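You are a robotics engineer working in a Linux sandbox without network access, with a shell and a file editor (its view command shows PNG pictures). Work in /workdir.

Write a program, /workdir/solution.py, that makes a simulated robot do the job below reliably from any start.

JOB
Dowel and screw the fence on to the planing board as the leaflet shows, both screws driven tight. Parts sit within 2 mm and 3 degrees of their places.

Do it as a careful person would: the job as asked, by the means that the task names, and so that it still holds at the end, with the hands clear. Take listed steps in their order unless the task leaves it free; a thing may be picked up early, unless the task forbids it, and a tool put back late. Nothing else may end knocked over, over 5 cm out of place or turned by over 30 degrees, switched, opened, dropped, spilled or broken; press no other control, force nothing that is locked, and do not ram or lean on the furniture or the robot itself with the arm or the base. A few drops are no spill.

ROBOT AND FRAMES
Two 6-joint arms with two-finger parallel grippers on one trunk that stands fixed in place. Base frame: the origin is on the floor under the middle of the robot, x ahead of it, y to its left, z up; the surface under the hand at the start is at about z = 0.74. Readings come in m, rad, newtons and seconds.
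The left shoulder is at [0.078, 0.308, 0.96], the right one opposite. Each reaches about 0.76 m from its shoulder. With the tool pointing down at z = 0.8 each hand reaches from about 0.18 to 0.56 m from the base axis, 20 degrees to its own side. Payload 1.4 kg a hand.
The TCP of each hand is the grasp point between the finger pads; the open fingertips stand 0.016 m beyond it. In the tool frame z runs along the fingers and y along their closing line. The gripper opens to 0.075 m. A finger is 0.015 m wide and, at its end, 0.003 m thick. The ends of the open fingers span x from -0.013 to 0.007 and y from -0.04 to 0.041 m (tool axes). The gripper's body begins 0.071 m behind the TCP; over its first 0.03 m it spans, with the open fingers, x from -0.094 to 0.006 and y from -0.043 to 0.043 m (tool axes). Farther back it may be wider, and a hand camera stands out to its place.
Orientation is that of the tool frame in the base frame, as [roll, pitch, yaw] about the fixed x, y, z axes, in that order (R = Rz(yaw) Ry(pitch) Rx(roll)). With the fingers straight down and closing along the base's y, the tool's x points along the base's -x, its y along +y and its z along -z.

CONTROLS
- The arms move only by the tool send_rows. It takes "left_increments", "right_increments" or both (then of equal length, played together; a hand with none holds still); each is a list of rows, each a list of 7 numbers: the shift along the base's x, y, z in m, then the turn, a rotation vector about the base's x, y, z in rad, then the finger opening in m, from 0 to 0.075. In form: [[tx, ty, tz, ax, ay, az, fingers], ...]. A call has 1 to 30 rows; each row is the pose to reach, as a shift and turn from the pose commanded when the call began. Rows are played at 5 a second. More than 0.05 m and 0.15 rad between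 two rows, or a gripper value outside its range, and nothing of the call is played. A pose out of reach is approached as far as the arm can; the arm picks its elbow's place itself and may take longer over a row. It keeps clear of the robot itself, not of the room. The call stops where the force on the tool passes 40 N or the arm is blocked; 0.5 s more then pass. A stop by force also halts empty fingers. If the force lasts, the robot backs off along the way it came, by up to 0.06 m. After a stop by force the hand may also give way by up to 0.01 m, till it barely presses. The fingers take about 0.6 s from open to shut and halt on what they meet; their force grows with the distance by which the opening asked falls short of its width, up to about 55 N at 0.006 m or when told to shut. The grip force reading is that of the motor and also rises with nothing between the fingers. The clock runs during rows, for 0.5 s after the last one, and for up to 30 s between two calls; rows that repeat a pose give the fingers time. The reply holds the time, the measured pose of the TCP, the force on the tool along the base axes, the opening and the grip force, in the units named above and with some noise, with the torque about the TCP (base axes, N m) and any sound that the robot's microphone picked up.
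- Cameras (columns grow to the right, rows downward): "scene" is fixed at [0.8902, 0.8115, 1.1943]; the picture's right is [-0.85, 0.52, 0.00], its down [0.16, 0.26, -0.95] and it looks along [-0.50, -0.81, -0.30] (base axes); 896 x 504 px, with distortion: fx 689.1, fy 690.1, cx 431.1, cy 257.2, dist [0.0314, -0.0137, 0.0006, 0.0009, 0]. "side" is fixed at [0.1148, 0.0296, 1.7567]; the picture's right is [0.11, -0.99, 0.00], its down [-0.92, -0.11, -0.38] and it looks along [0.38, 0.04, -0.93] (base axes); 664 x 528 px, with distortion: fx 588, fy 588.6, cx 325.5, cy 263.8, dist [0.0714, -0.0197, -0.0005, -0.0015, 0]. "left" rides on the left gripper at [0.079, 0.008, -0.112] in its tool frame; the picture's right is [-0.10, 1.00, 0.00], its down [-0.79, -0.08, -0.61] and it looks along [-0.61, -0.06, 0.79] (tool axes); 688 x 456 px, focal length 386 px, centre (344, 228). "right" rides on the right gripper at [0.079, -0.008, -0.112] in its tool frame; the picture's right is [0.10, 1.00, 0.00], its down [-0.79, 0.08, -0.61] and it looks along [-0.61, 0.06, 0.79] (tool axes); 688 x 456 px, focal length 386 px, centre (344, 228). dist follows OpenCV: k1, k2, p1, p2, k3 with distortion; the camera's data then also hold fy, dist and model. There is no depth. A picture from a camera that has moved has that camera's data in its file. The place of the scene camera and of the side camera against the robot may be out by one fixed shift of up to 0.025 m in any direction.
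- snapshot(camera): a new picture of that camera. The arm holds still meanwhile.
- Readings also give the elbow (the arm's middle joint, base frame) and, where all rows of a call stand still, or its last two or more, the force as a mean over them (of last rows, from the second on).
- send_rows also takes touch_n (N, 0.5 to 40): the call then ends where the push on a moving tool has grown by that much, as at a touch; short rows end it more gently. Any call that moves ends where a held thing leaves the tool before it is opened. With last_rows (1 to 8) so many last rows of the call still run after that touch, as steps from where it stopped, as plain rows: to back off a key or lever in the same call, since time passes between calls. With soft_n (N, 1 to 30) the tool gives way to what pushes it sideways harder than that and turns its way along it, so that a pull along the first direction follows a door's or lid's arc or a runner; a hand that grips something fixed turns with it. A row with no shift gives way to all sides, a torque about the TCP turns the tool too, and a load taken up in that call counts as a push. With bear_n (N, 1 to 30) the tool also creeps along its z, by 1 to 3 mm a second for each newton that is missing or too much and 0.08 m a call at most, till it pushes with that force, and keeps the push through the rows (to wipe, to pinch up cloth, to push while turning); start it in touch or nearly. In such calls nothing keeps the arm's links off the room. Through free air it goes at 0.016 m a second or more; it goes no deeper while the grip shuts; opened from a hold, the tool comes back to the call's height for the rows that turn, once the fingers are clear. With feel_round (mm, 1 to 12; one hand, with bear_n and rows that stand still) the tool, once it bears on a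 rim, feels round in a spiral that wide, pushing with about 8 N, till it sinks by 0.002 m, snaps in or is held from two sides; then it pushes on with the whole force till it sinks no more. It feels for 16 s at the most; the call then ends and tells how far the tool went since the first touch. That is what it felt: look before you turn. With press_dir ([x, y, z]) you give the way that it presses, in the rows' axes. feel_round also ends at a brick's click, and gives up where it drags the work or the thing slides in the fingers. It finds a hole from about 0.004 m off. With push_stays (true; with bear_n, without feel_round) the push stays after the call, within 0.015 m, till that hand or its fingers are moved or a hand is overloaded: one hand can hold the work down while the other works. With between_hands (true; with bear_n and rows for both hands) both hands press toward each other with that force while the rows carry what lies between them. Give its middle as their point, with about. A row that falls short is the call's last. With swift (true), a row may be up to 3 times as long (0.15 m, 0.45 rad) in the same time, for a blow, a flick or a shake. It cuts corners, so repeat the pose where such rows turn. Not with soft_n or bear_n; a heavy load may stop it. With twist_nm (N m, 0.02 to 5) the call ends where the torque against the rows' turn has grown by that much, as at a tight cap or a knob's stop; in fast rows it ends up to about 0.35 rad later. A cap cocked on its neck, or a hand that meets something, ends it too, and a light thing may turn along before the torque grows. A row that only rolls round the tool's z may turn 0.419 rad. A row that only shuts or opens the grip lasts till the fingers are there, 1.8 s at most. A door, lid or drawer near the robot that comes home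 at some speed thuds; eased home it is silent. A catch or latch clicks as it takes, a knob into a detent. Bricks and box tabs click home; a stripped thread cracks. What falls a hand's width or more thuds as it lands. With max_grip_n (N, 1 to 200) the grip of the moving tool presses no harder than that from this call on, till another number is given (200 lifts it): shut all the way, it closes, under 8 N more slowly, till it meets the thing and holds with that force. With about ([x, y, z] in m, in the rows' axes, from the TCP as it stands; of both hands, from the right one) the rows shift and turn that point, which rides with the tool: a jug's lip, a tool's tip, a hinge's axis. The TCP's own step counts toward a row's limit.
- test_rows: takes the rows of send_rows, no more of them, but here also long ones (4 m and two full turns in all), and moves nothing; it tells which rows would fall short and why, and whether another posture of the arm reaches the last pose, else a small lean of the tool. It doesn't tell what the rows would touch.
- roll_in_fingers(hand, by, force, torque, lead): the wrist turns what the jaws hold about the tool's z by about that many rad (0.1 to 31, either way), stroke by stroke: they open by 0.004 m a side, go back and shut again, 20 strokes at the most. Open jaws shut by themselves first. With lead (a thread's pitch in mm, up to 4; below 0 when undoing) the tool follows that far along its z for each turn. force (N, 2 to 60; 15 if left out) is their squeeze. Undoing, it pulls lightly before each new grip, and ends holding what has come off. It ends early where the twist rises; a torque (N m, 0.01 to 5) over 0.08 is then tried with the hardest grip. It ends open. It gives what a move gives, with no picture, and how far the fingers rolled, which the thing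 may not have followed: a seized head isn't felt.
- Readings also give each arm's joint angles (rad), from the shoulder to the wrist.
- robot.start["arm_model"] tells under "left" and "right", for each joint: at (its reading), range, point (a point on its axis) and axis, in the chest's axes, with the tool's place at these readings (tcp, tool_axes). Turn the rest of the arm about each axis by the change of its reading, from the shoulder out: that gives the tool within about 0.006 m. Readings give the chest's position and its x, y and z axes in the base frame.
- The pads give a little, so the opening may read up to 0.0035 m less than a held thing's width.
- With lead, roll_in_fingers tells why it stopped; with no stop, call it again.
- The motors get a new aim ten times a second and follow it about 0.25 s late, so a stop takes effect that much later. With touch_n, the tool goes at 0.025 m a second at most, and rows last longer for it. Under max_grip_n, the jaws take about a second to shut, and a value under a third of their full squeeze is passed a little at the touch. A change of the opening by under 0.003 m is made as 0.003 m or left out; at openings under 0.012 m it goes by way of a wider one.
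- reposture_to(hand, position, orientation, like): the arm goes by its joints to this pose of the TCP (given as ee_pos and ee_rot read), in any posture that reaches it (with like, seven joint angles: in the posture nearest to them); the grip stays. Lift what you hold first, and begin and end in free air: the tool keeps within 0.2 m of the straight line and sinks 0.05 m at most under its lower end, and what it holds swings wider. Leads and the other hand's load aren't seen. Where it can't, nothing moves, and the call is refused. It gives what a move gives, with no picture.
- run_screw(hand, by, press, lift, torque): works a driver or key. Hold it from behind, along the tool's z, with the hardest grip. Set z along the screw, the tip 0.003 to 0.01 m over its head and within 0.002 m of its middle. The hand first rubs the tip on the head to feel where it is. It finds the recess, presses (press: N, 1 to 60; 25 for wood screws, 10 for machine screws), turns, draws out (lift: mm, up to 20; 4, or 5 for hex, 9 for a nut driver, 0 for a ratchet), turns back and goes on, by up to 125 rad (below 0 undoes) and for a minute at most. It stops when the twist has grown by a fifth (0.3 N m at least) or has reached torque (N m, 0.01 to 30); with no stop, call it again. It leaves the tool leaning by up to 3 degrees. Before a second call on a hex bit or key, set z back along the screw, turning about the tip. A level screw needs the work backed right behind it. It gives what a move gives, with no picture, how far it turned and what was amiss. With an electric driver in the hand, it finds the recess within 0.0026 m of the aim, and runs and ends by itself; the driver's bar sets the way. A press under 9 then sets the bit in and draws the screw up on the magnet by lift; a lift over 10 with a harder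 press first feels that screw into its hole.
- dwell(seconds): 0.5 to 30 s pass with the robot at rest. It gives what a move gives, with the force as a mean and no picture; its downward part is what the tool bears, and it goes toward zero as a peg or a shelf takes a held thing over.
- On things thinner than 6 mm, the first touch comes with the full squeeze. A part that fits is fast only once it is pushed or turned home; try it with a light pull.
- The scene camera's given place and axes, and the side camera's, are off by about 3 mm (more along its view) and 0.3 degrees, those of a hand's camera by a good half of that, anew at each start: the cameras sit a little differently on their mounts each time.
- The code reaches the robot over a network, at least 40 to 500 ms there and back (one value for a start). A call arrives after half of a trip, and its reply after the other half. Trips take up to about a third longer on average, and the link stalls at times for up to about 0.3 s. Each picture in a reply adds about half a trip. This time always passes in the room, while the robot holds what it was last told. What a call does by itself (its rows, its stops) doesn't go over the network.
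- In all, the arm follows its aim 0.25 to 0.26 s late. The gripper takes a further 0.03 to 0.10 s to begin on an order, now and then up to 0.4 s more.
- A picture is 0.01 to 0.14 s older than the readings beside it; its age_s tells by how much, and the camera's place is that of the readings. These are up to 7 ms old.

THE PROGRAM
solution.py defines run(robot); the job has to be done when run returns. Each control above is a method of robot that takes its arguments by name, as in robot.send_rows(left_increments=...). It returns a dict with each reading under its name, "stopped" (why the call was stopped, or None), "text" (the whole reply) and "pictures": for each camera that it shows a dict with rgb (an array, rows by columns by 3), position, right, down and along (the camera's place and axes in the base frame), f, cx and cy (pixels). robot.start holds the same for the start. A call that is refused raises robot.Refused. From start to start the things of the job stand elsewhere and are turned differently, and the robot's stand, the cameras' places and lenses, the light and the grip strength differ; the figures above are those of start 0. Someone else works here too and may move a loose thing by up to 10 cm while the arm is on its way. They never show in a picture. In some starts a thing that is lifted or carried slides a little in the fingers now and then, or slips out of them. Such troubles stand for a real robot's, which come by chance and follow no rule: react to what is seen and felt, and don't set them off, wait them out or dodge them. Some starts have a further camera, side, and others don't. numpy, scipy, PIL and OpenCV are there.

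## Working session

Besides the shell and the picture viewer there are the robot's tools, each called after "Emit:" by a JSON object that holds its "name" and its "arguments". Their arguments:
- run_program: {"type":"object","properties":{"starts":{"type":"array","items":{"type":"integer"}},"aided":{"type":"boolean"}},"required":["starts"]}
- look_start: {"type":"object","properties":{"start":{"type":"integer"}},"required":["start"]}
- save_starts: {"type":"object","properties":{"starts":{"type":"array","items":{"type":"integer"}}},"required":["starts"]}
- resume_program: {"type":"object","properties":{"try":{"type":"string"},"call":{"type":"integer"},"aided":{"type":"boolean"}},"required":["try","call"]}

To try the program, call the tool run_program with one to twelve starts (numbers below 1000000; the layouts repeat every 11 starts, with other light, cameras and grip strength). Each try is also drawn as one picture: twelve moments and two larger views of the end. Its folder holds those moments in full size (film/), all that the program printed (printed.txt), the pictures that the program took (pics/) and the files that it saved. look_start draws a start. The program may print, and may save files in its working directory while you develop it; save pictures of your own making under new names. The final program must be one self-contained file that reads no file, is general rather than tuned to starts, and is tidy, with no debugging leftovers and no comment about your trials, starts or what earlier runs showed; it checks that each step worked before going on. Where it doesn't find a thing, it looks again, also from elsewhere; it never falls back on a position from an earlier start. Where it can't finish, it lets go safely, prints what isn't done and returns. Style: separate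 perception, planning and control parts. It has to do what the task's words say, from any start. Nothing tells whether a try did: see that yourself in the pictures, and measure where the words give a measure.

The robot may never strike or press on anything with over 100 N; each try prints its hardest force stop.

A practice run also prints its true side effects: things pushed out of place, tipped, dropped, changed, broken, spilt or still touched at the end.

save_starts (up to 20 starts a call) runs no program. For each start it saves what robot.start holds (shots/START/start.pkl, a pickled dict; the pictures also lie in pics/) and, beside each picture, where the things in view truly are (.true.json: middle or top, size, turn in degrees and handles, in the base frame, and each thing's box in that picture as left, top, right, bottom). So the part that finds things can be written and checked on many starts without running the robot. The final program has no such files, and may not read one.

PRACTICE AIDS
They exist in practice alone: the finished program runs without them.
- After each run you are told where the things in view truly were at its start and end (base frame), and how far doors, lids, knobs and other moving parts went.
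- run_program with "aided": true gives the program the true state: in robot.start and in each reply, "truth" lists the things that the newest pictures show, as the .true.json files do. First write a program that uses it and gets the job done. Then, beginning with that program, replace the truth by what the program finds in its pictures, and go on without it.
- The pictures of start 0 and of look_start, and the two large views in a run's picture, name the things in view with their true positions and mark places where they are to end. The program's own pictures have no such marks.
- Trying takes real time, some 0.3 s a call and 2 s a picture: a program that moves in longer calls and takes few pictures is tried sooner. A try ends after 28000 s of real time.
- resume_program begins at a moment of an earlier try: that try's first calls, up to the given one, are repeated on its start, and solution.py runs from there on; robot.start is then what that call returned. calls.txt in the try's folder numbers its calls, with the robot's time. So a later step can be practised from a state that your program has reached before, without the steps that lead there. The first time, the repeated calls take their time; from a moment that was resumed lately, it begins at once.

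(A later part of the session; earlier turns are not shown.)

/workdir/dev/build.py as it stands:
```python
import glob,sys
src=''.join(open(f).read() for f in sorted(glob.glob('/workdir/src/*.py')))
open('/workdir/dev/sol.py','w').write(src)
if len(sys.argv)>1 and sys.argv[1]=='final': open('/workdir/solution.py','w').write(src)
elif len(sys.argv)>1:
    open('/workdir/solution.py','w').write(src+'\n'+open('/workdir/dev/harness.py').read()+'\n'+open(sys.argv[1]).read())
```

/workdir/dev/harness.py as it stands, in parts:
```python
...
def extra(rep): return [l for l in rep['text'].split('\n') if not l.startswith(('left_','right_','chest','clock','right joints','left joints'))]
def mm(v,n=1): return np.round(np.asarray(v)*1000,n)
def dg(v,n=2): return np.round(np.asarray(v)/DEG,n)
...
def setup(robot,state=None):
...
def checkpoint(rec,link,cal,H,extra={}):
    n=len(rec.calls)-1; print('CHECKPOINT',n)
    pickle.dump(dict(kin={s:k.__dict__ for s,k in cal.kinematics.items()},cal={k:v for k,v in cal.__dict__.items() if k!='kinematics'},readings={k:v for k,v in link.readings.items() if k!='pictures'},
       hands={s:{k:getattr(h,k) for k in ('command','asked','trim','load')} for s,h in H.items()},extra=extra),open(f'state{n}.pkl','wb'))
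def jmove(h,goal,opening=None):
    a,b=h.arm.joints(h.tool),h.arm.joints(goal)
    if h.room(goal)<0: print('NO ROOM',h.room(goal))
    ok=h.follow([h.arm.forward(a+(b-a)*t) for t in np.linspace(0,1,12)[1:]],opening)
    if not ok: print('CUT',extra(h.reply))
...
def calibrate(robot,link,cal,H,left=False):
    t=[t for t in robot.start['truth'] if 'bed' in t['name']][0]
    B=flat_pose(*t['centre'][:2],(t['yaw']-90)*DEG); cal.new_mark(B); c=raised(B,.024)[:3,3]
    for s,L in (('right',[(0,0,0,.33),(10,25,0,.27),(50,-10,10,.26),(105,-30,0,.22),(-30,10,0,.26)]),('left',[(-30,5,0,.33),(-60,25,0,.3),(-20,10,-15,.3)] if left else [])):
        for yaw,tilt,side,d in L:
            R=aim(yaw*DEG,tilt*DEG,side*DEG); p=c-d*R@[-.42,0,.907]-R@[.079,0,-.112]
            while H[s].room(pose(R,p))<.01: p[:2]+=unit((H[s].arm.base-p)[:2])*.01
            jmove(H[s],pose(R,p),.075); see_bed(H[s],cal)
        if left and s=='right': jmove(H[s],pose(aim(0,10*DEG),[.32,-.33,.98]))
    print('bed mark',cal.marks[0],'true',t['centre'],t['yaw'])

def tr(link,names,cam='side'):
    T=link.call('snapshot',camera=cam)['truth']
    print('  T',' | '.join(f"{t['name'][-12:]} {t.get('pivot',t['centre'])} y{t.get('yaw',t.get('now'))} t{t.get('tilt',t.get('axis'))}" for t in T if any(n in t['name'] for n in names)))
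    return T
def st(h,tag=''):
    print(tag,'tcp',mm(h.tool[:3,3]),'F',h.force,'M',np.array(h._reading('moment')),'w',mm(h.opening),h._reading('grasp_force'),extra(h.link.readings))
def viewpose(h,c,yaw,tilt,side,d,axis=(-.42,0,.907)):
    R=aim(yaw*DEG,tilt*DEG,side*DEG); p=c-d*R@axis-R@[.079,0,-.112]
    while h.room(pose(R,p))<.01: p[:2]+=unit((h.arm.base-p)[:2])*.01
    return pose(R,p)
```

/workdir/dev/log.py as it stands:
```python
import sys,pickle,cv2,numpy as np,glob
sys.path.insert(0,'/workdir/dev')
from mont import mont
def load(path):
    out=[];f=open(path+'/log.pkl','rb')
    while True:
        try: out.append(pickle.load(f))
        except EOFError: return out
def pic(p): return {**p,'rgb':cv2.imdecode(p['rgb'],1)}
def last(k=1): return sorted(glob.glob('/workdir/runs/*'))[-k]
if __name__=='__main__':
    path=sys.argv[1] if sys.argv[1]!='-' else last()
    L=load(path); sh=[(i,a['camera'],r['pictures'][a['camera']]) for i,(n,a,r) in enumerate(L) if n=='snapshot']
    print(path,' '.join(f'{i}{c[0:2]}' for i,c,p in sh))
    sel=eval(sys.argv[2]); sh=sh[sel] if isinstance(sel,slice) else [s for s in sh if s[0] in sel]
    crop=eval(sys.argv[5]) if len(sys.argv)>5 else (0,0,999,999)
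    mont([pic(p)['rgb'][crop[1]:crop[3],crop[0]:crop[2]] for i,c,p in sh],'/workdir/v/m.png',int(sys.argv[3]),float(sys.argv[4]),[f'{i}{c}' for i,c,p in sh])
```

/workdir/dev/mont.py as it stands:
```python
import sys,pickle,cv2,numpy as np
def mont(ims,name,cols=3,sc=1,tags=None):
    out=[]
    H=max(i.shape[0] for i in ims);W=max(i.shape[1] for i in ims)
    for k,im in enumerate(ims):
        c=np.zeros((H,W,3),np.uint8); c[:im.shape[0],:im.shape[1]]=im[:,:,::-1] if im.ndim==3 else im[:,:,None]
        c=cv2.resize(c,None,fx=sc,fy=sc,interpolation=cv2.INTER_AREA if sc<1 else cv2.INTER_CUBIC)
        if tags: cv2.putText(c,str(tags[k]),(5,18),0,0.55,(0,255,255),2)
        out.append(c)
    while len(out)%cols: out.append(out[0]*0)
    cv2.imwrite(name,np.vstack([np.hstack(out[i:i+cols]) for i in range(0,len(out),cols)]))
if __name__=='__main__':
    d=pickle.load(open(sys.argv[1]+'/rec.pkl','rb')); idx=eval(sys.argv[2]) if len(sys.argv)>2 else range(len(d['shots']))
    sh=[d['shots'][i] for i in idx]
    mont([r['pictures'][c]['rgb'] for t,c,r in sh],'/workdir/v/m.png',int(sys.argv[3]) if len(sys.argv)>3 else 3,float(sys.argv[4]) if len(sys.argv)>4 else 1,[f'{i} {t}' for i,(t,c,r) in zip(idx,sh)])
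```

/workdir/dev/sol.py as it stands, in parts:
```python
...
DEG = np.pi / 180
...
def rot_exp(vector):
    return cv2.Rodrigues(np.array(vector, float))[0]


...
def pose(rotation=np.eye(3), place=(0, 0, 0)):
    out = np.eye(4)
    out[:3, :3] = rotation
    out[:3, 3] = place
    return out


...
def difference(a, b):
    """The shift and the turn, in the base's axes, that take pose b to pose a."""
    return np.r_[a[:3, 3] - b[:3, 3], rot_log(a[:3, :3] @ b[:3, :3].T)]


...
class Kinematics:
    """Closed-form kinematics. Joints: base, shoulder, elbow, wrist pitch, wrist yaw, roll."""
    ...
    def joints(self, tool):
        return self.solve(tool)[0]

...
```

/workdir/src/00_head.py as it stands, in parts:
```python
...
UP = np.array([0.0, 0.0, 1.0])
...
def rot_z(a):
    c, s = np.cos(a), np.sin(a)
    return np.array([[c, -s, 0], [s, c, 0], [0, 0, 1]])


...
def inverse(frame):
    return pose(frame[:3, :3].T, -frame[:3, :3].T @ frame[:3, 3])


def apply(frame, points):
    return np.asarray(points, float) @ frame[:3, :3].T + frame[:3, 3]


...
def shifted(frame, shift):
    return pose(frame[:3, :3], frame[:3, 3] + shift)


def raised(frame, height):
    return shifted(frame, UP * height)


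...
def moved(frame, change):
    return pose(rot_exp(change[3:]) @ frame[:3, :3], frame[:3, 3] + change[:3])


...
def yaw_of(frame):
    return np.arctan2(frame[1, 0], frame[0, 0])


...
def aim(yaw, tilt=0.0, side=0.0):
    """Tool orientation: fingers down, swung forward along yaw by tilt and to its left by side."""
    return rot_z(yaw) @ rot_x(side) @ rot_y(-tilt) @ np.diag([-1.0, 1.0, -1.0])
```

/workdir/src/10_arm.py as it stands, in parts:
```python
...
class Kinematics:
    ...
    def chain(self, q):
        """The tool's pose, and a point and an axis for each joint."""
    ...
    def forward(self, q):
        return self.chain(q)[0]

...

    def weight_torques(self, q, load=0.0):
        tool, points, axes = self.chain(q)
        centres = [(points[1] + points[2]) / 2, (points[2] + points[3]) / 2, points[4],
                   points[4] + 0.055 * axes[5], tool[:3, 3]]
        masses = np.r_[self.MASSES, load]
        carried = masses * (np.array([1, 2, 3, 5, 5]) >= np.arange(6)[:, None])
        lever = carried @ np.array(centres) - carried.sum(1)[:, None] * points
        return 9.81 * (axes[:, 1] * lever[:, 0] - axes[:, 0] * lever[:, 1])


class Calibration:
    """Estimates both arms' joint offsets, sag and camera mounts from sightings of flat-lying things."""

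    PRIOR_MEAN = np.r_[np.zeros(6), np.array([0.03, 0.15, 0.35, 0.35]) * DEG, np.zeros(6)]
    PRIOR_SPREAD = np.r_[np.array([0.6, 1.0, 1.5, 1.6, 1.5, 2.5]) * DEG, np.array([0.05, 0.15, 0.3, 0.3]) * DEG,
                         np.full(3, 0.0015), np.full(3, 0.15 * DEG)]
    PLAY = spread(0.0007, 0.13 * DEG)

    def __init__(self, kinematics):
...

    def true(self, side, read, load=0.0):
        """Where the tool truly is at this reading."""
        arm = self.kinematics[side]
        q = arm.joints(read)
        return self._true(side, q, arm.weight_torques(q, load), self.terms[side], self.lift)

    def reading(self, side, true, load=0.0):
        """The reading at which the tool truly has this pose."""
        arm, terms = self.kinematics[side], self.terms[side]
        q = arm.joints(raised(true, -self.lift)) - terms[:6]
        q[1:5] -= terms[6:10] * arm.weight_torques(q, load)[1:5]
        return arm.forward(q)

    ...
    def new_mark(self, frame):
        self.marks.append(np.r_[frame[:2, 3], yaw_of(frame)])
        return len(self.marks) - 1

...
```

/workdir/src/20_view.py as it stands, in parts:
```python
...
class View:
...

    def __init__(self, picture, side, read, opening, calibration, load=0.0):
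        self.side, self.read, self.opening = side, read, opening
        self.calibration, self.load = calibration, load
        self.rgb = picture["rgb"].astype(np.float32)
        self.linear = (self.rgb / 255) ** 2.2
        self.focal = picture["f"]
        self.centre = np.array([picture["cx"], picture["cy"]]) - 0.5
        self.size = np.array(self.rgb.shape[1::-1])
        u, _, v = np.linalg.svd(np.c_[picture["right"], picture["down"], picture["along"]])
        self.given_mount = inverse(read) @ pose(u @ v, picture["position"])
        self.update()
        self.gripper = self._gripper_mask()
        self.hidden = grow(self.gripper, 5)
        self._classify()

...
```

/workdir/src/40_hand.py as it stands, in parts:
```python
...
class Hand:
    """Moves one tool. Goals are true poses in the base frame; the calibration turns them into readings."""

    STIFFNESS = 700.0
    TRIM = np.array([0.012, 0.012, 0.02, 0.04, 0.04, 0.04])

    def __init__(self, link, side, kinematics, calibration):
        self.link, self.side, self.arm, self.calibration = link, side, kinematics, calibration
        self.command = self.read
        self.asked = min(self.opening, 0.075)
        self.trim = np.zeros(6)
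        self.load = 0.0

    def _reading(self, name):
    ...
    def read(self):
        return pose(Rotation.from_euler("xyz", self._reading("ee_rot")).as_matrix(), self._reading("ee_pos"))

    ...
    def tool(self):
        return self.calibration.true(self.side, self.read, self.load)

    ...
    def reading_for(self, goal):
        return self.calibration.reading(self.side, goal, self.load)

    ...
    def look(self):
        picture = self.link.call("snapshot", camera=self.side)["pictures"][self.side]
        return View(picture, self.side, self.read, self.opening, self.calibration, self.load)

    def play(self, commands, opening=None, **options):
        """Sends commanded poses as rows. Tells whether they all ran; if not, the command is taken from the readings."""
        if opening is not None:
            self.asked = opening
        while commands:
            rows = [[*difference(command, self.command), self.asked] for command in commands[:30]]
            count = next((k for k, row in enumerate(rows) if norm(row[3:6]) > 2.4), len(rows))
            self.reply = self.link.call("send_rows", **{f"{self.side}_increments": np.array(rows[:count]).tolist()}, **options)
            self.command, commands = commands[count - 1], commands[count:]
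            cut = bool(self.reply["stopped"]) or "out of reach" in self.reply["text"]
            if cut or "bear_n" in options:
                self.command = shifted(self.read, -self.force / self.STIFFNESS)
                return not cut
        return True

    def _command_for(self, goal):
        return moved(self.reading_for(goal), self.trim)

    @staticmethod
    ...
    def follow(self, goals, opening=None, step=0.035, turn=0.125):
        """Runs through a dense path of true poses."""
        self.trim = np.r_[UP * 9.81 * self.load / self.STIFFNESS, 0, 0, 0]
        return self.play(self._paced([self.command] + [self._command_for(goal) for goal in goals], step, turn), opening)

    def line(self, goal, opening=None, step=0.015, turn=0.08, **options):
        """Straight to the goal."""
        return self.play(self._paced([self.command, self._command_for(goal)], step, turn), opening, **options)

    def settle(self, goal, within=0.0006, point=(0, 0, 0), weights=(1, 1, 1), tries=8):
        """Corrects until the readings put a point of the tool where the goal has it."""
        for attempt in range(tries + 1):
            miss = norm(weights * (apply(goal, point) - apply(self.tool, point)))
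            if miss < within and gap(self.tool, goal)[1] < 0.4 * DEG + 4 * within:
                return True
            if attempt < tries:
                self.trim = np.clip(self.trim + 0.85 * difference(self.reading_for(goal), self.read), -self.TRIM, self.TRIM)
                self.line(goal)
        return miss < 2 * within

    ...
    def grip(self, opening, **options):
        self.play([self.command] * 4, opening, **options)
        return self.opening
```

Emit:
{"name": "run_program", "arguments": {"starts": [0], "aided": true}}

```text
start 0: the program ran to its end; ended at 64 s after 38 calls; force stops 0; side effects: planing tools power is still touched; picture: runs/008_start0/film.png
truly, at the start (base frame, m): rebated birch bed middle [0.449, -0.182, 0.752], turned 95.0 degrees; walnut fence middle [0.638, 0.02, 0.751], turned -179.0 degrees; wooden dowel middle [0.609, -0.084, 0.744], turned 139.0 degrees; wooden dowel middle [0.605, 0.083, 0.744], turned 42.0 degrees; wood screw middle [0.443, 0.083, 0.763], turned 11.0 degrees; wood screw middle [0.473, 0.088, 0.763], turned 11.0 degrees; walnut peg middle [0.405, 0.321, 0.765], turned 90.0 degrees; walnut peg middle [0.405, 0.289, 0.765], turned 90.0 degrees; walnut peg middle [0.405, 0.257, 0.765], turned 90.0 degrees; peg block middle [0.405, 0.273, 0.751], turned -90.0 degrees; electric cross screwdriver middle [0.567, -0.371, 0.899], turned 0.0 degrees; walnut peg middle [0.405, 0.225, 0.765], turned 90.0 degrees; way bar (green end pushed in: it drives in; red: o middle [0.567, -0.376, 0.848], slid to 0.005 (shut -0.005, open 0.005); electric cross screwdriver shaft middle [0.567, -0.37, 0.795], turned to 0.0 degrees (shut 0.0, open 360.0); cross screwdriver middle [0.651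, -0.37, 0.841], turned 0.0 degrees; tool block middle [0.61, -0.37, 0.775], turned 0.0 degrees
truly, at the end (base frame, m): rebated birch bed middle [0.449, -0.182, 0.752], turned 95.0 degrees; walnut fence middle [0.638, 0.02, 0.751], turned -179.0 degrees; wooden dowel middle [0.609, -0.084, 0.744], turned 139.0 degrees; wooden dowel middle [0.605, 0.083, 0.744], turned 42.0 degrees; wood screw middle [0.443, 0.083, 0.763], turned 11.0 degrees; wood screw middle [0.473, 0.088, 0.763], turned 11.0 degrees; electric cross screwdriver middle [0.548, -0.375, 0.958], turned -1.0 degrees; way bar (green end pushed in: it drives in; red: o middle [0.543, -0.379, 0.907], slid to 0.005 (shut -0.005, open 0.005); electric cross screwdriver shaft middle [0.538, -0.373, 0.854], turned to -0.2 degrees (shut 0.0, open 360.0); cross screwdriver middle [0.618, -0.369, 0.841], turned 2.0 degrees; tool block middle [0.574, -0.37, 0.775], turned 2.0 degrees; walnut peg middle [0.405, 0.321, 0.765], turned 90.0 degrees; walnut peg middle [0.405, 0.289, 0.765], turned 90.0 degrees; walnut peg middle [0.405, 0.257, 0.765], turned 90.0 degrees; peg block middle [0.405, 0.273, 0.751], turned -90.0 degrees; walnut peg middle [0.405, 0.225, 0.765], turned 90.0 degrees
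truly, parts that move: way bar (green end pushed in: it drives in; red: o slides from -5 (shut) to 5 (open) mm: 5 at the start, 5 to 5 on the way, 5 at the end; electric cross screwdriver shaft turns from 0 (shut) to 360 (open) degrees: 0 at the start, -0.3 to 0 on the way, -0.2 at the end
bed right 175 175 0.07 [ 6.4 -0.5  4.7] [0.67 1.2  2.29]
bed right 208 209 0.04 [-0.4 -1.3  0.9] [-0.93 -0.08  0.34]
bed right 182 182 0.03 [ 2.4 -1.7 -0.4] [-0.08  0.22  0.08]
bed right 90 100 0.06 [13.9  2.2  6.9] [ 0.32 -0.3  -0.2 ]
bed right 189 189 0.03 [ 1.2 -1.  -0.8] [-0.1  -0.16  0.27]
bed left 191 191 0.04 [ 7.2 -4.4  1.7] [3.5  0.55 1.01]
bed left 198 199 0.06 [ 2.2  0.1 -0.3] [ 0.03 -0.02 -0.62]
bed left 224 224 0.04 [0.2 1.4 0.9] [ 0.14  0.06 -0.17]
bed mark [ 0.4498 -0.1782  0.1034] true [0.449, -0.182, 0.752] 95.0
CHECKPOINT 19
at tcp [ 566.7 -370.3  904.2] F [ 1.   0.6 -0.1] M [0.01 0.01 0.04] w 74.9 0.0 ['taken']
grip tcp [ 566.9 -367.1  904.5] F [0.3 1.5 0.3] M [-0.05 -0.16 -0.01] w 42.1 54.0 []
  T  screwdriver [0.567, -0.373, 0.899] y1.0 t1 | driver shaft [0.567, -0.369, 0.746] y-0.2 t[0.0, -0.02, 1.0]
lift tcp [ 549.  -367.2  964.8] F [-1.6 -0.2 -4.2] M [-0.02  0.1   0.06] w 41.8 53.2 []
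  T  screwdriver [0.548, -0.375, 0.957] y0.0 t6 | driver shaft [0.533, -0.371, 0.805] y-0.3 t[0.1, -0.02, 0.99]
[-17.3   3.4 -38.4]
dwell tcp [ 549.1 -367.3  965.1] F [-0.7 -0.1 -3.6] M [-0.01  0.07  0.04] w 41.8 53.3 []
CHECKPOINT 38
```

```bash
cd /workdir; python3 dev/log.py - "slice(8,20)" 3 0.62; cat > /tmp/a.py <<'E'
import sys; sys.path.insert(0,'/workdir/dev')
from sol import *; from log import load
np.set_printoptions(precision=1,suppress=True,linewidth=170,floatmode='fixed')
L=load(sys.argv[1]); st=load('runs/008_start0')[0][2]
K=Kinematics(st['arm_model']['right'],st['chest position'])
def rd(r): return pose(Rotation.from_euler('xyz',r['right_ee_rot']).as_matrix(),r['right_ee_pos'])
cmd=rd(st); q0=K.joints(cmd); c0=q0
for i,(n,a,r) in enumerate(L[1:],1):
    if n!='send_rows' or 'right_increments' not in a: continue
    row=np.array(a['right_increments'][-1]); cmd=pose(rot_exp(row[3:6])@cmd[:3,:3],cmd[:3,3]+row[:3])
    q=K.joints(rd(r)); c=K.joints(cmd)
    if i>19: print(i,len(a['right_increments']),'q',q/DEG,'lead',1000*(c-q),'cart',1000*difference(cmd,rd(r)),r['right_ft_force'],r['right_moment'])
print(r['text'])
E
python3 /tmp/a.py runs/008_start0
```

```text
/workdir/runs/008_start0 2ri 4ri 6ri 8ri 11ri 14le 16le 18le 21ri 23ri 30ri 33ri 34sc 36ri 37sc
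20 10 q [-14.3  -0.1 136.3 -21.1  11.6  -3.4] lead [-1.9  6.1  2.5 -6.1  4.0  0.5] cart [-0.0 -0.1 -2.3  2.7  2.0  1.5] [0.5, -0.7, 1.1] [0.05, 0.02, 0.0]
22 6 q [-12.9  12.0 128.8 -25.4  10.7  -3.0] lead [ 4.1  3.3 -2.5 -6.4 -6.4  6.8] cart [ 1.7  0.8  0.7  2.3 -5.0 -4.6] [-1.1, 0.1, 0.9] [0.01, 0.01, 0.05]
24 5 q [-11.6  20.9 121.5 -27.1   9.3  -2.3] lead [ 0.2  4.9 -5.9 -3.6 -1.1  4.3] cart [ 2.0 -0.3  0.6  2.5 -4.5 -2.6] [-0.5, 0.4, 0.3] [0.0, 0.03, 0.04]
25 1 q [-11.7  21.1 121.0 -27.3   9.4  -1.9] lead [ 1.7  5.4 -2.6 -2.6 -2.1  0.6] cart [ 1.0  0.3 -1.1 -0.3  0.4 -0.5] [3.1, -1.0, 0.7] [-0.02, 0.07, 0.07]
26 1 q [-11.7  21.2 121.0 -27.6   9.4  -1.9] lead [ 3.7  4.3 -0.9  3.2 -3.9 -1.9] cart [-0.2  1.2 -2.4 -2.0  6.9  0.9] [-0.1, 0.0, 0.8] [-0.01, 0.06, 0.05]
27 1 q [-11.5  21.2 121.0 -27.3   9.2  -2.0] lead [ 1.7  3.8  1.8  2.1 -1.4 -3.5] cart [-0.9  0.7 -3.0 -2.3  7.7  1.9] [-0.1, -0.5, 0.4] [-0.02, -0.02, 0.0]
28 1 q [-11.5  21.2 121.3 -27.5   9.1  -1.9] lead [-0.2  2.9 -1.5  6.2  1.8 -6.2] cart [-0.6  0.0 -2.0 -3.4  7.4  4.1] [0.2, -0.3, -0.1] [0.01, -0.01, 0.03]
29 1 q [-11.5  21.2 121.3 -27.5   9.2  -2.0] lead [-0.7  2.3 -3.7  9.1  3.6 -8.3] cart [-0.3 -0.1 -1.4 -4.5  7.4  6.1] [1.0, 0.6, -0.1] [0.01, 0.01, 0.04]
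31 4 q [-11.4  21.2 121.2 -27.2   9.8  -2.7] lead [-3.8  3.2 -2.1  5.0 -8.5  4.5] cart [ -0.6  -3.1  -1.8   1.7   6.7 -13.3] [0.7, 1.1, 1.1] [-0.1, -0.19, 0.01]
32 4 q [-11.4  21.2 121.2 -27.3   9.9  -2.7] lead [-3.8  2.9 -2.2  5.4 -9.6  4.1] cart [ -0.6  -3.3  -1.7   0.9   6.8 -14.1] [0.3, 1.5, 0.3] [-0.05, -0.16, -0.01]
35 9 q [-11.4  12.6 110.4  -0.3   9.0  -2.8] lead [ -2.4 -24.6 -28.3 -77.0   6.1   6.8] cart [  17.3   -3.4   38.4  -17.0 -128.0   -0.3] [-1.6, -0.2, -4.2] [-0.02, 0.1, 0.06]
clock: 64.0
left_ee_pos: [0.3266, 0.3219, 0.9817]
left_ee_rot: [-3.086, 0.209, 3.114]
left_ft_force: [1.2, 0.4, 0.6]
left_mean force: [0.58, 0.09, 0.01]
left_moment: [-0.03, -0.01, -0.04]
left_grip_width: 0.0749
left_grasp_force: 0.1
left_joint angles: [-0.112, -0.037, 0.0, 1.841, 1.138, 1.487, -0.136]
left_elbow: [0.0699, 0.3008, 1.224]
right_ee_pos: [0.5473, -0.3743, 0.9685]
right_ee_rot: [3.06, 1.005, 3.033]
right_ft_force: [-0.7, -0.1, -3.6]
right_mean force: [-0.94, 0.02, -3.71]
right_moment: [-0.01, 0.07, 0.04]
right_grip_width: 0.0418
right_grasp_force: 53.3
right_joint angles: [-0.201, 0.22, 0.0, 1.929, -0.005, 1.412, -0.049]
right_elbow: [0.136, -0.3149, 1.2181]
chest position: [-0.0002, -0.0, 0.9598]
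chest axes: [[1.0, 0.0, -0.0001], [0.0, 1.0, 0.0], [0.0001, 0.0, 1.0]]
```

View /workdir/v/m.png

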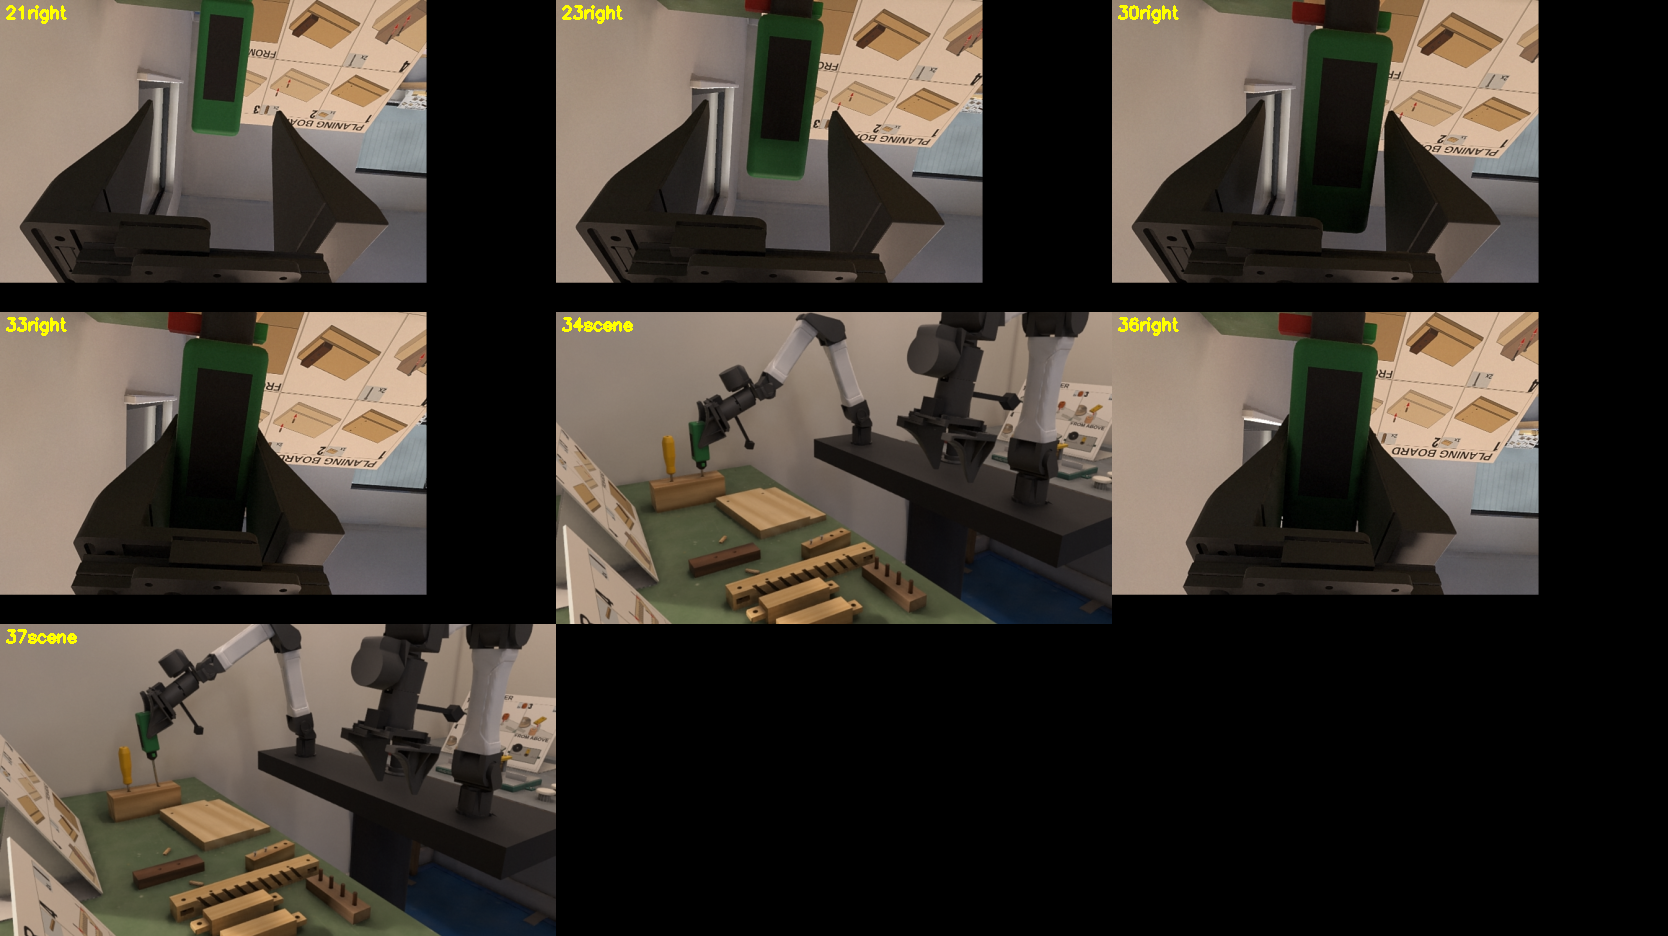

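```bash
cd /workdir; python3 - <<'E'
s=open('src/10_arm.py').read()
a=s.index('    def weight_torques'); b=s.index('class Calibration')
s=s[:a]+'''    def weight_torques(self, q):
        """What the arm's own weight does to each joint."""
        _, points, axes = self.chain(q)
        centres = [(points[1] + points[2]) / 2, (points[2] + points[3]) / 2, points[4], points[4] + 0.055 * axes[5]]
        carried = np.array(self.MASSES) * (np.array([1, 2, 3, 5]) >= np.arange(6)[:, None])
        lever = carried @ np.array(centres) - carried.sum(1)[:, None] * points
        return 9.81 * (axes[:, 1] * lever[:, 0] - axes[:, 0] * lever[:, 1])

    def load_torques(self, q, loads):
        """What loads do to each joint. A load is a force in the base's axes and its point in the tool frame."""
        tool, points, axes = self.chain(q)
        return sum((np.sum(np.cross(apply(tool, point) - points, force) * axes, 1) for force, point in loads), np.zeros(6))


'''+s[b:]
s=s.replace('def true(self, side, read, load=0.0)','def true(self, side, read, loads=())').replace('def reading(self, side, true, load=0.0)','def reading(self, side, true, loads=())')
s=s.replace('arm.weight_torques(q, load), self.terms','arm.weight_torques(q) + arm.load_torques(q, loads), self.terms')
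s=s.replace('''        q = arm.joints(raised(true, -self.lift)) - terms[:6]
        q[1:5] -= terms[6:10] * arm.weight_torques(q, load)[1:5]
        return arm.forward(q)''','''        q = arm.joints(raised(true, -self.lift)) - terms[:6]
        q[1:5] -= terms[6:10] * (arm.weight_torques(q) + arm.load_torques(q, loads))[1:5]
        return arm.forward(q)''')
open('src/10_arm.py','w').write(s)
s=open('src/20_view.py').read()
s=s.replace('calibration, load=0.0','calibration, loads=()').replace('self.calibration, self.load = calibration, load','self.calibration, self.loads = calibration, loads').replace('self.read, self.load)','self.read, self.loads)')
open('src/20_view.py','w').write(s)
s=open('src/40_hand.py').read()
s=s.replace('self.load = 0.0','self.loads = []').replace('self.load)','self.loads)')
s=s.replace('''    STIFFNESS = 700.0
    TRIM = np.array([0.012, 0.012, 0.02, 0.04, 0.04, 0.04])
''','''    STIFFNESS = np.array([80.0, 80.0, 80.0, 10.0, 10.0, 10.0])
    TRIM = np.array([0.02, 0.03, 0.03, 0.05, 0.05, 0.05])
''')
s=s.replace('''                self.command = shifted(self.read, -self.force / self.STIFFNESS)
''','''                self.command = self.read
''')
s=s.replace('''        return moved(self.reading_for(goal), self.trim)
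''','''        """The command that holds the tool at the goal under its loads: the joints are springs."""
        q = self.arm.joints(self.reading_for(goal))
        return self.arm.forward(q + self.trim - self.arm.load_torques(q, self.loads) / self.STIFFNESS)
''')
s=s.replace('''        self.trim = np.r_[UP * 9.81 * self.load / self.STIFFNESS, 0, 0, 0]
''','''        self.trim = np.zeros(6)
''')
s=s.replace('''                self.trim = np.clip(self.trim + 0.85 * difference(self.reading_for(goal), self.read), -self.TRIM, self.TRIM)
''','''                error = self.arm.joints(self.reading_for(goal)) - self.arm.joints(self.read)
                self.trim = np.clip(self.trim + 0.85 * error, -self.TRIM, self.TRIM)
''')
open('src/40_hand.py','w').write(s)
s=open('dev/harness.py').read()
s=s.replace("'load')","'loads')")
s=s.replace("cal.new_mark(B); c=","cal.new_mark(B); pin(cal,B); c=")
s+='''
def pin(cal,B):
    ls=least_squares; m=np.r_[B[:2,3],yaw_of(B)]
    def f(fun,x,**k): return ls(lambda x:np.r_[fun(x),(x[33:36]-m)/[.0003,.0003,.003]],x,**k)
    globals()['least_squares']=f
def lead(h): return h.arm.joints(h.command)-h.arm.joints(h.read)
'''
open('dev/harness.py','w').write(s)
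E
cat > dev/e3.py <<'E'
def run(robot):
    rec,link,cal,H,_=setup(robot); h=H['right']
    calibrate(robot,link,cal,H,True)
    jmove(H['left'],pose(aim(0,10*DEG),[.32,.33,.98]))
    checkpoint(rec,link,cal,H)
    D=np.array([.567,-.3705,.905]); R=aim(0,62*DEG); g=pose(R,D)
    pre=g@pose(place=(0,0,-.09)); jmove(h,pre,.075)
    h.line(g); h.settle(g,.001); h.look(); st(h,'at')
    h.grip(0); st(h,'grip'); tr(link,['electric'],'scene'); g=h.tool
    h.loads=[(np.array([0,0,-3.7]),np.zeros(3))]
    for z in (.005,.025,.045,.065,.085):
        h.line(raised(g,z)); print(z,mm(difference(h.tool,raised(g,z))),mm(lead(h)),h.force)
    h.settle(raised(g,.085),.001); print(mm(h.trim)); st(h,'lift'); h.look(); tr(link,['electric','block'],'scene')
    tip=apply(inverse(g),[.567,-.37,.746])
    checkpoint(rec,link,cal,H,dict(tip=tip))
E
python3 dev/build.py dev/e3.py
```

```text
(no output)
```

Emit:
{"name": "run_program", "arguments": {"starts": [0], "aided": true}}

```text
start 0: the program ran to its end; ended at 70 s after 42 calls; force stops 0; side effects: planing tools power is still touched; picture: runs/009_start0/film.png
truly, at the start (base frame, m): rebated birch bed middle [0.449, -0.182, 0.752], turned 95.0 degrees; walnut fence middle [0.638, 0.02, 0.751], turned -179.0 degrees; wooden dowel middle [0.609, -0.084, 0.744], turned 139.0 degrees; wooden dowel middle [0.605, 0.083, 0.744], turned 42.0 degrees; wood screw middle [0.443, 0.083, 0.763], turned 11.0 degrees; wood screw middle [0.473, 0.088, 0.763], turned 11.0 degrees; walnut peg middle [0.405, 0.321, 0.765], turned 90.0 degrees; walnut peg middle [0.405, 0.289, 0.765], turned 90.0 degrees; walnut peg middle [0.405, 0.257, 0.765], turned 90.0 degrees; peg block middle [0.405, 0.273, 0.751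], turned -90.0 degrees; electric cross screwdriver middle [0.567, -0.371, 0.899], turned 0.0 degrees; walnut peg middle [0.405, 0.225, 0.765], turned 90.0 degrees; way bar (green end pushed in: it drives in; red: o middle [0.567, -0.376, 0.848], slid to 0.005 (shut -0.005, open 0.005); electric cross screwdriver shaft middle [0.567, -0.37, 0.795], turned to 0.0 degrees (shut 0.0, open 360.0); cross screwdriver middle [0.651, -0.37, 0.841], turned 0.0 degrees; tool block middle [0.61, -0.37, 0.775], turned 0.0 degrees
truly, at the end (base frame, m): rebated birch bed middle [0.449, -0.182, 0.752], turned 95.0 degrees; walnut fence middle [0.638, 0.02, 0.751], turned -179.0 degrees; wooden dowel middle [0.609, -0.084, 0.744], turned 139.0 degrees; wooden dowel middle [0.605, 0.083, 0.744], turned 42.0 degrees; wood screw middle [0.443, 0.083, 0.763], turned 11.0 degrees; wood screw middle [0.473, 0.088, 0.763], turned 11.0 degrees; electric cross screwdriver middle [0.568, -0.372, 0.987], turned 0.0 degrees; way bar (green end pushed in: it drives in; red: o middle [0.569, -0.377, 0.936], slid to 0.005 (shut -0.005, open 0.005); electric cross screwdriver shaft middle [0.57, -0.372, 0.883], turned to -0.1 degrees (shut 0.0, open 360.0); cross screwdriver middle [0.652, -0.37, 0.841], turned 0.0 degrees; tool block middle [0.61, -0.37, 0.775], turned 0.0 degrees; walnut peg middle [0.405, 0.321, 0.765], turned 90.0 degrees; walnut peg middle [0.405, 0.289, 0.765], turned 90.0 degrees; walnut peg middle [0.405, 0.257, 0.765], turned 90.0 degrees; peg block middle [0.405, 0.273, 0.751], turned -90.0 degrees; walnut peg middle [0.405, 0.225, 0.765], turned 90.0 degrees
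truly, parts that move: way bar (green end pushed in: it drives in; red: o slides from -5 (shut) to 5 (open) mm: 5 at the start, 5 to 5 on the way, 5 at the end; electric cross screwdriver shaft turns from 0 (shut) to 360 (open) degrees: 0 at the start, -0.1 to 0 on the way, -0.1 at the end
bed right 120 175 0.18 [2.5 1.2 4.5] [1.05 1.94 2.56]
bed right 201 203 0.06 [ 4.  -1.1  0.1] [-0.24 -0.72 -0.05]
bed right 187 188 0.04 [ 3.5 -1.4 -0.9] [ 0.23 -0.15 -0.06]
bed right 90 90 0.05 [6.1 0.6 1.8] [ 0.54 -0.35 -0.17]
bed right 189 189 0.03 [-1.  -0.2 -0.1] [-0.28 -0.21  0.25]
bed left 191 192 0.05 [ 3.5 -5.9  1.8] [3.54 0.52 1.08]
bed left 203 203 0.07 [ 2.5  1.5 -0.4] [-0.25 -0.07 -0.6 ]
bed left 212 222 0.15 [ 0.7  5.3 -0.2] [ 0.57  0.04 -0.12]
bed mark [ 0.4489 -0.182   0.0917] true [0.449, -0.182, 0.752] 95.0
CHECKPOINT 19
at tcp [ 566.9 -369.8  904.8] F [ 0.1  0.3 -0.9] M [ 0.04 -0.06  0.01] w 74.9 0.0 ['taken']
grip tcp [ 567.2 -370.2  907.2] F [0.8 1.1 0.6] M [ 0.01  0.1  -0.04] w 41.8 54.6 []
  T  screwdriver [0.567, -0.371, 0.899] y0.0 t1 | driver shaft [0.568, -0.37, 0.746] y-0.1 t[0.0, -0.01, 1.0]
0.005 [-1.   1.1 -2.   1.4  4.9  1.8] [ -1.5 -32.3 -21.2 -72.4   1.9  -5.7] [ 1.2  0.6 -2.3]
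0.025 [-1.6  1.4 -2.7  1.1  1.3  1.8] [ -1.9 -30.8 -29.9 -62.    2.   -6.2] [-0.2 -0.2 -4.1]
0.045 [-1.   1.5 -2.4  1.2  1.6  1.8] [ -2.4 -31.3 -27.7 -64.4   2.5  -6.5] [-0.1  0.6 -3.9]
0.065 [  2.8   0.6   5.1  -3.1 -18.4   0.4] [ -2.3 -28.5 -16.  -58.5   3.9  -6.5] [ 0.3  0.6 -3.6]
0.085 [  2.9  -0.2   3.9  -1.5 -16.4   1.1] [  0.2 -31.9 -15.2 -58.5   0.5  -6.1] [-2.4  0.5 -4.6]
[-3.2 -6.2  9.5 11.9 -1.  -3. ]
lift tcp [ 566.7 -370.7  992.6] F [ 3.   0.2 -2.5] M [ 0.01  0.03 -0.06] w 41.8 54.6 []
  T  screwdriver [0.568, -0.372, 0.987] y0.0 t1 | driver shaft [0.57, -0.372, 0.834] y-0.1 t[-0.01, 0.0, 1.0] | tool block [0.61, -0.37, 0.775] y0.0 t0 | peg block [0.405, 0.273, 0.751] y-90.0 t0
CHECKPOINT 42
```

```bash
cd /workdir; cat > dev/e4.py <<'E'
def run(robot):
    rec,link,cal,H,X=setup(robot,'/workdir/runs/009_start0/state42.pkl'); h=H['right']; l=H['left']; tip=X['tip']; W=(np.array([0,0,-3.2]),np.zeros(3)); h.loads=[W]
    R0=h.tool[:3,:3]
    def at(p,yaw): R=rot_z(yaw)@R0; return pose(R,np.array(p)-R@tip)
    S=np.array([.4425,.083,.781]); yaw=40*DEG
    jmove(h,at([.45,-.2,.85],10*DEG)); jmove(h,at(S+[0,0,.03],yaw))
    jmove(l,viewpose(l,S,-40,35,0,.22,(-.6,0,.8)))
    g=at(S+[0,0,.006],yaw); h.line(g); h.settle(g,.0006,tip); st(h,'over'); l.look(); tr(link,['shaft','wood screw'],'scene')
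    checkpoint(rec,link,cal,H,X)
    g=at(S-[0,0,.002],yaw); h.line(g,step=.003); print(mm(apply(h.tool,tip))); l.look()
    for F in (2,4,6):
        h.loads=[W,(UP*F,tip)]; h.line(g); print(F,mm(apply(h.tool,tip)),dg(difference(h.tool,g)[3:]),h.force,extra(h.reply)); l.look(); tr(link,['shaft','wood screw'],'scene')
    h.loads=[W]; h.line(g)
    for z in (.01,.025,.045):
        h.line(raised(g,z),step=.005); print(z,mm(apply(h.tool,tip)),h.force,extra(h.reply)); l.look(); tr(link,['shaft','wood screw'],'scene')
    checkpoint(rec,link,cal,H,X)
E
python3 dev/build.py dev/e4.py
```

```text
(no output)
```

Emit:
{"name": "resume_program", "arguments": {"try": "009_start0", "call": 42, "aided": true}}

```text
start 0: the program ran to its end; ended at 114 s after 35 calls; force stops 0; side effects: planing tools power is still touched; picture: runs/010_start0/film.png
truly, at the start (base frame, m): rebated birch bed middle [0.449, -0.182, 0.752], turned 95.0 degrees; walnut fence middle [0.638, 0.02, 0.751], turned -179.0 degrees; wooden dowel middle [0.609, -0.084, 0.744], turned 139.0 degrees; wooden dowel middle [0.605, 0.083, 0.744], turned 42.0 degrees; wood screw middle [0.443, 0.083, 0.763], turned 11.0 degrees; wood screw middle [0.473, 0.088, 0.763], turned 11.0 degrees; walnut peg middle [0.405, 0.321, 0.765], turned 90.0 degrees; walnut peg middle [0.405, 0.289, 0.765], turned 90.0 degrees; walnut peg middle [0.405, 0.257, 0.765], turned 90.0 degrees; peg block middle [0.405, 0.273, 0.751], turned -90.0 degrees; electric cross screwdriver middle [0.567, -0.371, 0.899], turned 0.0 degrees; walnut peg middle [0.405, 0.225, 0.765], turned 90.0 degrees; way bar (green end pushed in: it drives in; red: o middle [0.567, -0.376, 0.848], slid to 0.005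 (shut -0.005, open 0.005); electric cross screwdriver shaft middle [0.567, -0.37, 0.795], turned to 0.0 degrees (shut 0.0, open 360.0); cross screwdriver middle [0.651, -0.37, 0.841], turned 0.0 degrees; tool block middle [0.61, -0.37, 0.775], turned 0.0 degrees
truly, at the end (base frame, m): rebated birch bed middle [0.449, -0.182, 0.752], turned 95.0 degrees; walnut fence middle [0.638, 0.02, 0.751], turned -179.0 degrees; wooden dowel middle [0.609, -0.084, 0.744], turned 139.0 degrees; wooden dowel middle [0.605, 0.083, 0.744], turned 42.0 degrees; wood screw middle [0.441, 0.082, 0.763], turned -12.0 degrees; wood screw middle [0.472, 0.087, 0.763], turned 10.0 degrees; electric cross screwdriver middle [0.447, 0.083, 0.967], turned 40.0 degrees; way bar (green end pushed in: it drives in; red: o middle [0.451, 0.079, 0.917], slid to 0.005 (shut -0.005, open 0.005); screw stand middle [0.427, 0.079, 0.756], turned 10.0 degrees; walnut peg middle [0.405, 0.225, 0.765], turned 90.0 degrees; electric cross screwdriver shaft middle [0.448, 0.082, 0.864], turned to -254.0 degrees (shut 0.0, open 360.0); walnut peg middle [0.405, 0.257, 0.765], turned 90.0 degrees; peg block middle [0.405, 0.273, 0.751], turned -90.0 degrees; slotted stile middle [0.525, 0.16, 0.756], turned 1.0 degrees; walnut peg middle [0.405, 0.289, 0.765], turned 90.0 degrees; walnut peg middle [0.405, 0.321, 0.765], turned 90.0 degrees
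truly, parts that move: way bar (green end pushed in: it drives in; red: o slides from -5 (shut) to 5 (open) mm: 5 at the start, 5 to 5 on the way, 5 at the end; electric cross screwdriver shaft turns from 0 (shut) to 360 (open) degrees: 0 at the start, -254 to 0 on the way, -254 at the end
over tcp [442.4  82.7 946.8] F [-1.4 -0.5 -3.5] M [ 0.01 -0.01  0.01] w 41.8 54.3 []
  T wood screw [0.443, 0.083, 0.763] y11.0 t2 | wood screw [0.473, 0.088, 0.763] y11.0 t2 | driver shaft [0.449, 0.081, 0.784] y-0.1 t[-0.01, 0.01, 1.0]
CHECKPOINT 14
[445.1  84.2 782.6]
2 [441.5  83.4 777.4] [-0.11  0.03  0.04] [-2.1 -4.3 -1. ] []
  T wood screw [0.442, 0.081, 0.763] y10.0 t1 | wood screw [0.471, 0.087, 0.763] y10.0 t2 | driver shaft [0.448, 0.08, 0.775] y-0.8 t[-0.01, 0.01, 1.0]
4 [443.4  83.9 778.9] [ 0.14 -0.21 -0.07] [ 1.2 -0.4 -0.6] []
  T wood screw [0.442, 0.081, 0.763] y10.0 t1 | wood screw [0.471, 0.087, 0.763] y10.0 t2 | driver shaft [0.448, 0.08, 0.775] y-0.4 t[-0.01, 0.01, 1.0]
6 [444.7  84.  779. ] [ 0.31 -0.23  0.03] [-2.8 -2.2  3.3] []
  T wood screw [0.442, 0.082, 0.763] y-11.0 t0 | wood screw [0.472, 0.087, 0.763] y10.0 t2 | driver shaft [0.446, 0.076, 0.772] y-127.9 t[0.0, 0.03, 1.0]
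0.01 [440.5  82.4 781.5] [ 0.2 -1.  -3.8] []
  T wood screw [0.441, 0.082, 0.763] y-12.0 t3 | wood screw [0.472, 0.087, 0.763] y10.0 t2 | driver shaft [0.448, 0.08, 0.78] y-254.0 t[-0.01, 0.02, 1.0]
0.025 [440.7  82.3 797. ] [ 0.1 -0.3 -3.8] []
  T wood screw [0.441, 0.082, 0.763] y-12.0 t3 | wood screw [0.472, 0.087, 0.763] y10.0 t2 | driver shaft [0.448, 0.08, 0.795] y-254.0 t[-0.01, 0.02, 1.0]
0.045 [440.7  82.7 816.4] [ 0.3  0.1 -4.2] []
  T wood screw [0.441, 0.082, 0.763] y-12.0 t3 | wood screw [0.472, 0.087, 0.763] y10.0 t2 | driver shaft [0.448, 0.081, 0.814] y-254.0 t[-0.01, 0.02, 1.0]
CHECKPOINT 35
```

```bash
cd /workdir; python3 dev/log.py - "slice(0,20,2)" 4 1.5 "(230,60,470,330)"
```

```text
/workdir/runs/010_start0 13le 14sc 16le 18le 19sc 21le 22sc 24le 25sc 28le 29sc 31le 32sc 34le 35sc
```

View /workdir/v/m.png

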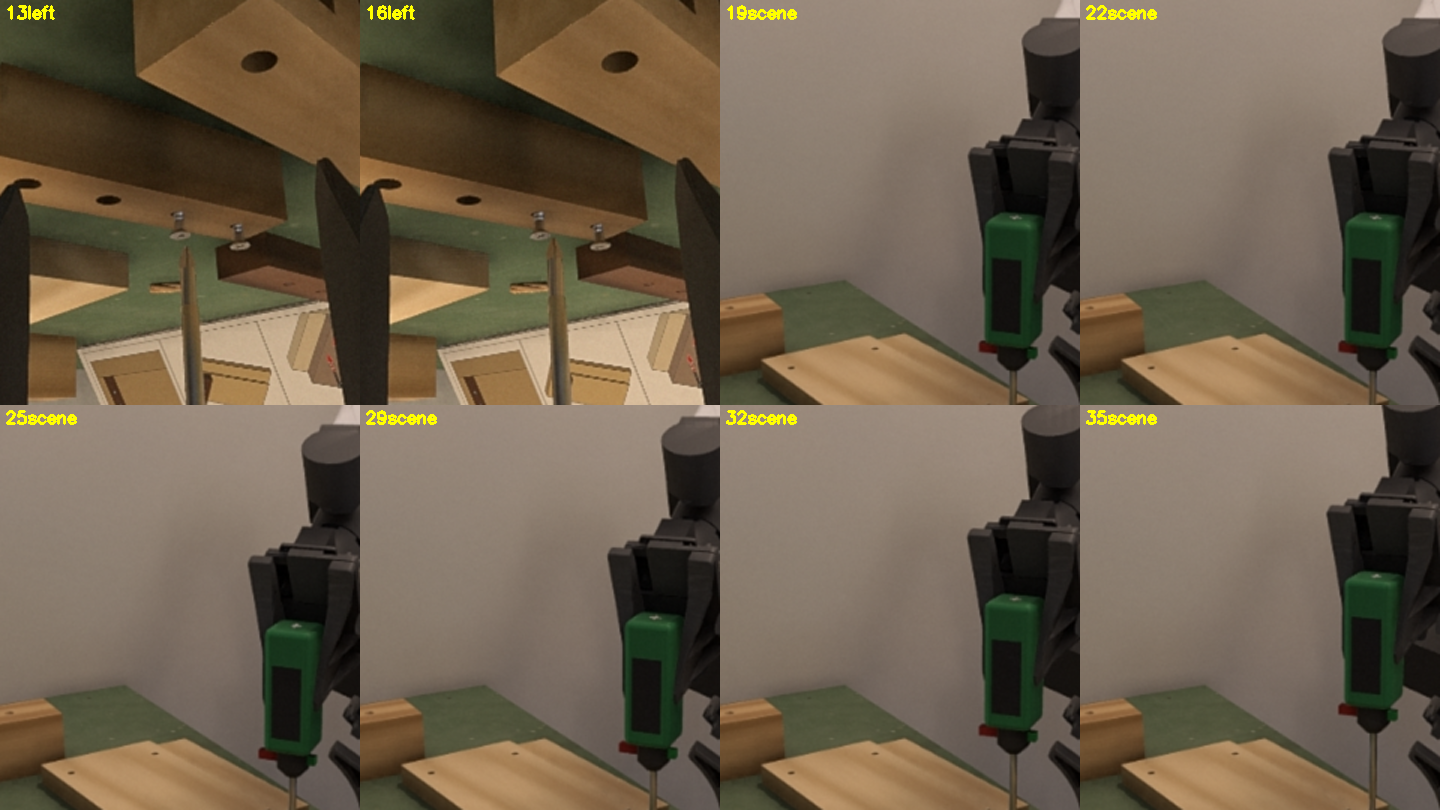

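```bash
cd /workdir; cat > dev/e4.py <<'E'
def run(robot):
    rec,link,cal,H,X=setup(robot,'/workdir/runs/010_start0/state14.pkl'); h=H['right']; l=H['left']; tip=X['tip']; W=(np.array([0,0,-3.2]),np.zeros(3)); h.loads=[W]
    tip=apply(inverse(h.tool),[.449,.0812,.784]); X['tip']=tip
    R0=h.tool[:3,:3]
    def at(p): return pose(R0,np.array(p)-R0@tip)
    S=np.array([.4428,.0828,.781])
    g=at(S+[0,0,.003]); h.line(g); h.settle(g,.0005,tip); l.look(); tr(link,['shaft','wood screw'],'scene')
    for z in (.001,-.001,-.003):
        g=at(S+[0,0,z]); h.line(g,step=.003); print(z,mm(apply(h.tool,tip))); l.look()
    for F in (2,4):
        h.loads=[W,(UP*F,tip)]; h.line(g); print(F,mm(apply(h.tool,tip)),dg(difference(h.tool,g)[3:]),h.force,extra(h.reply)); l.look(); tr(link,['shaft','wood screw'],'scene')
    h.loads=[W]; h.line(g)
    for z in (.01,.025,.045):
        h.line(raised(g,z),step=.005); print(z,mm(apply(h.tool,tip)),h.force,extra(h.reply)); l.look(); tr(link,['shaft','wood screw'],'scene')
    checkpoint(rec,link,cal,H,X)
E
python3 dev/build.py dev/e4.py; sed -i "s/if n=='snapshot'\]/if n=='snapshot' and a['camera'] in os.environ.get('CAM','left right')]/; s/^import sys,/import os,sys,/" dev/log.py
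```

```text
(no output)
```

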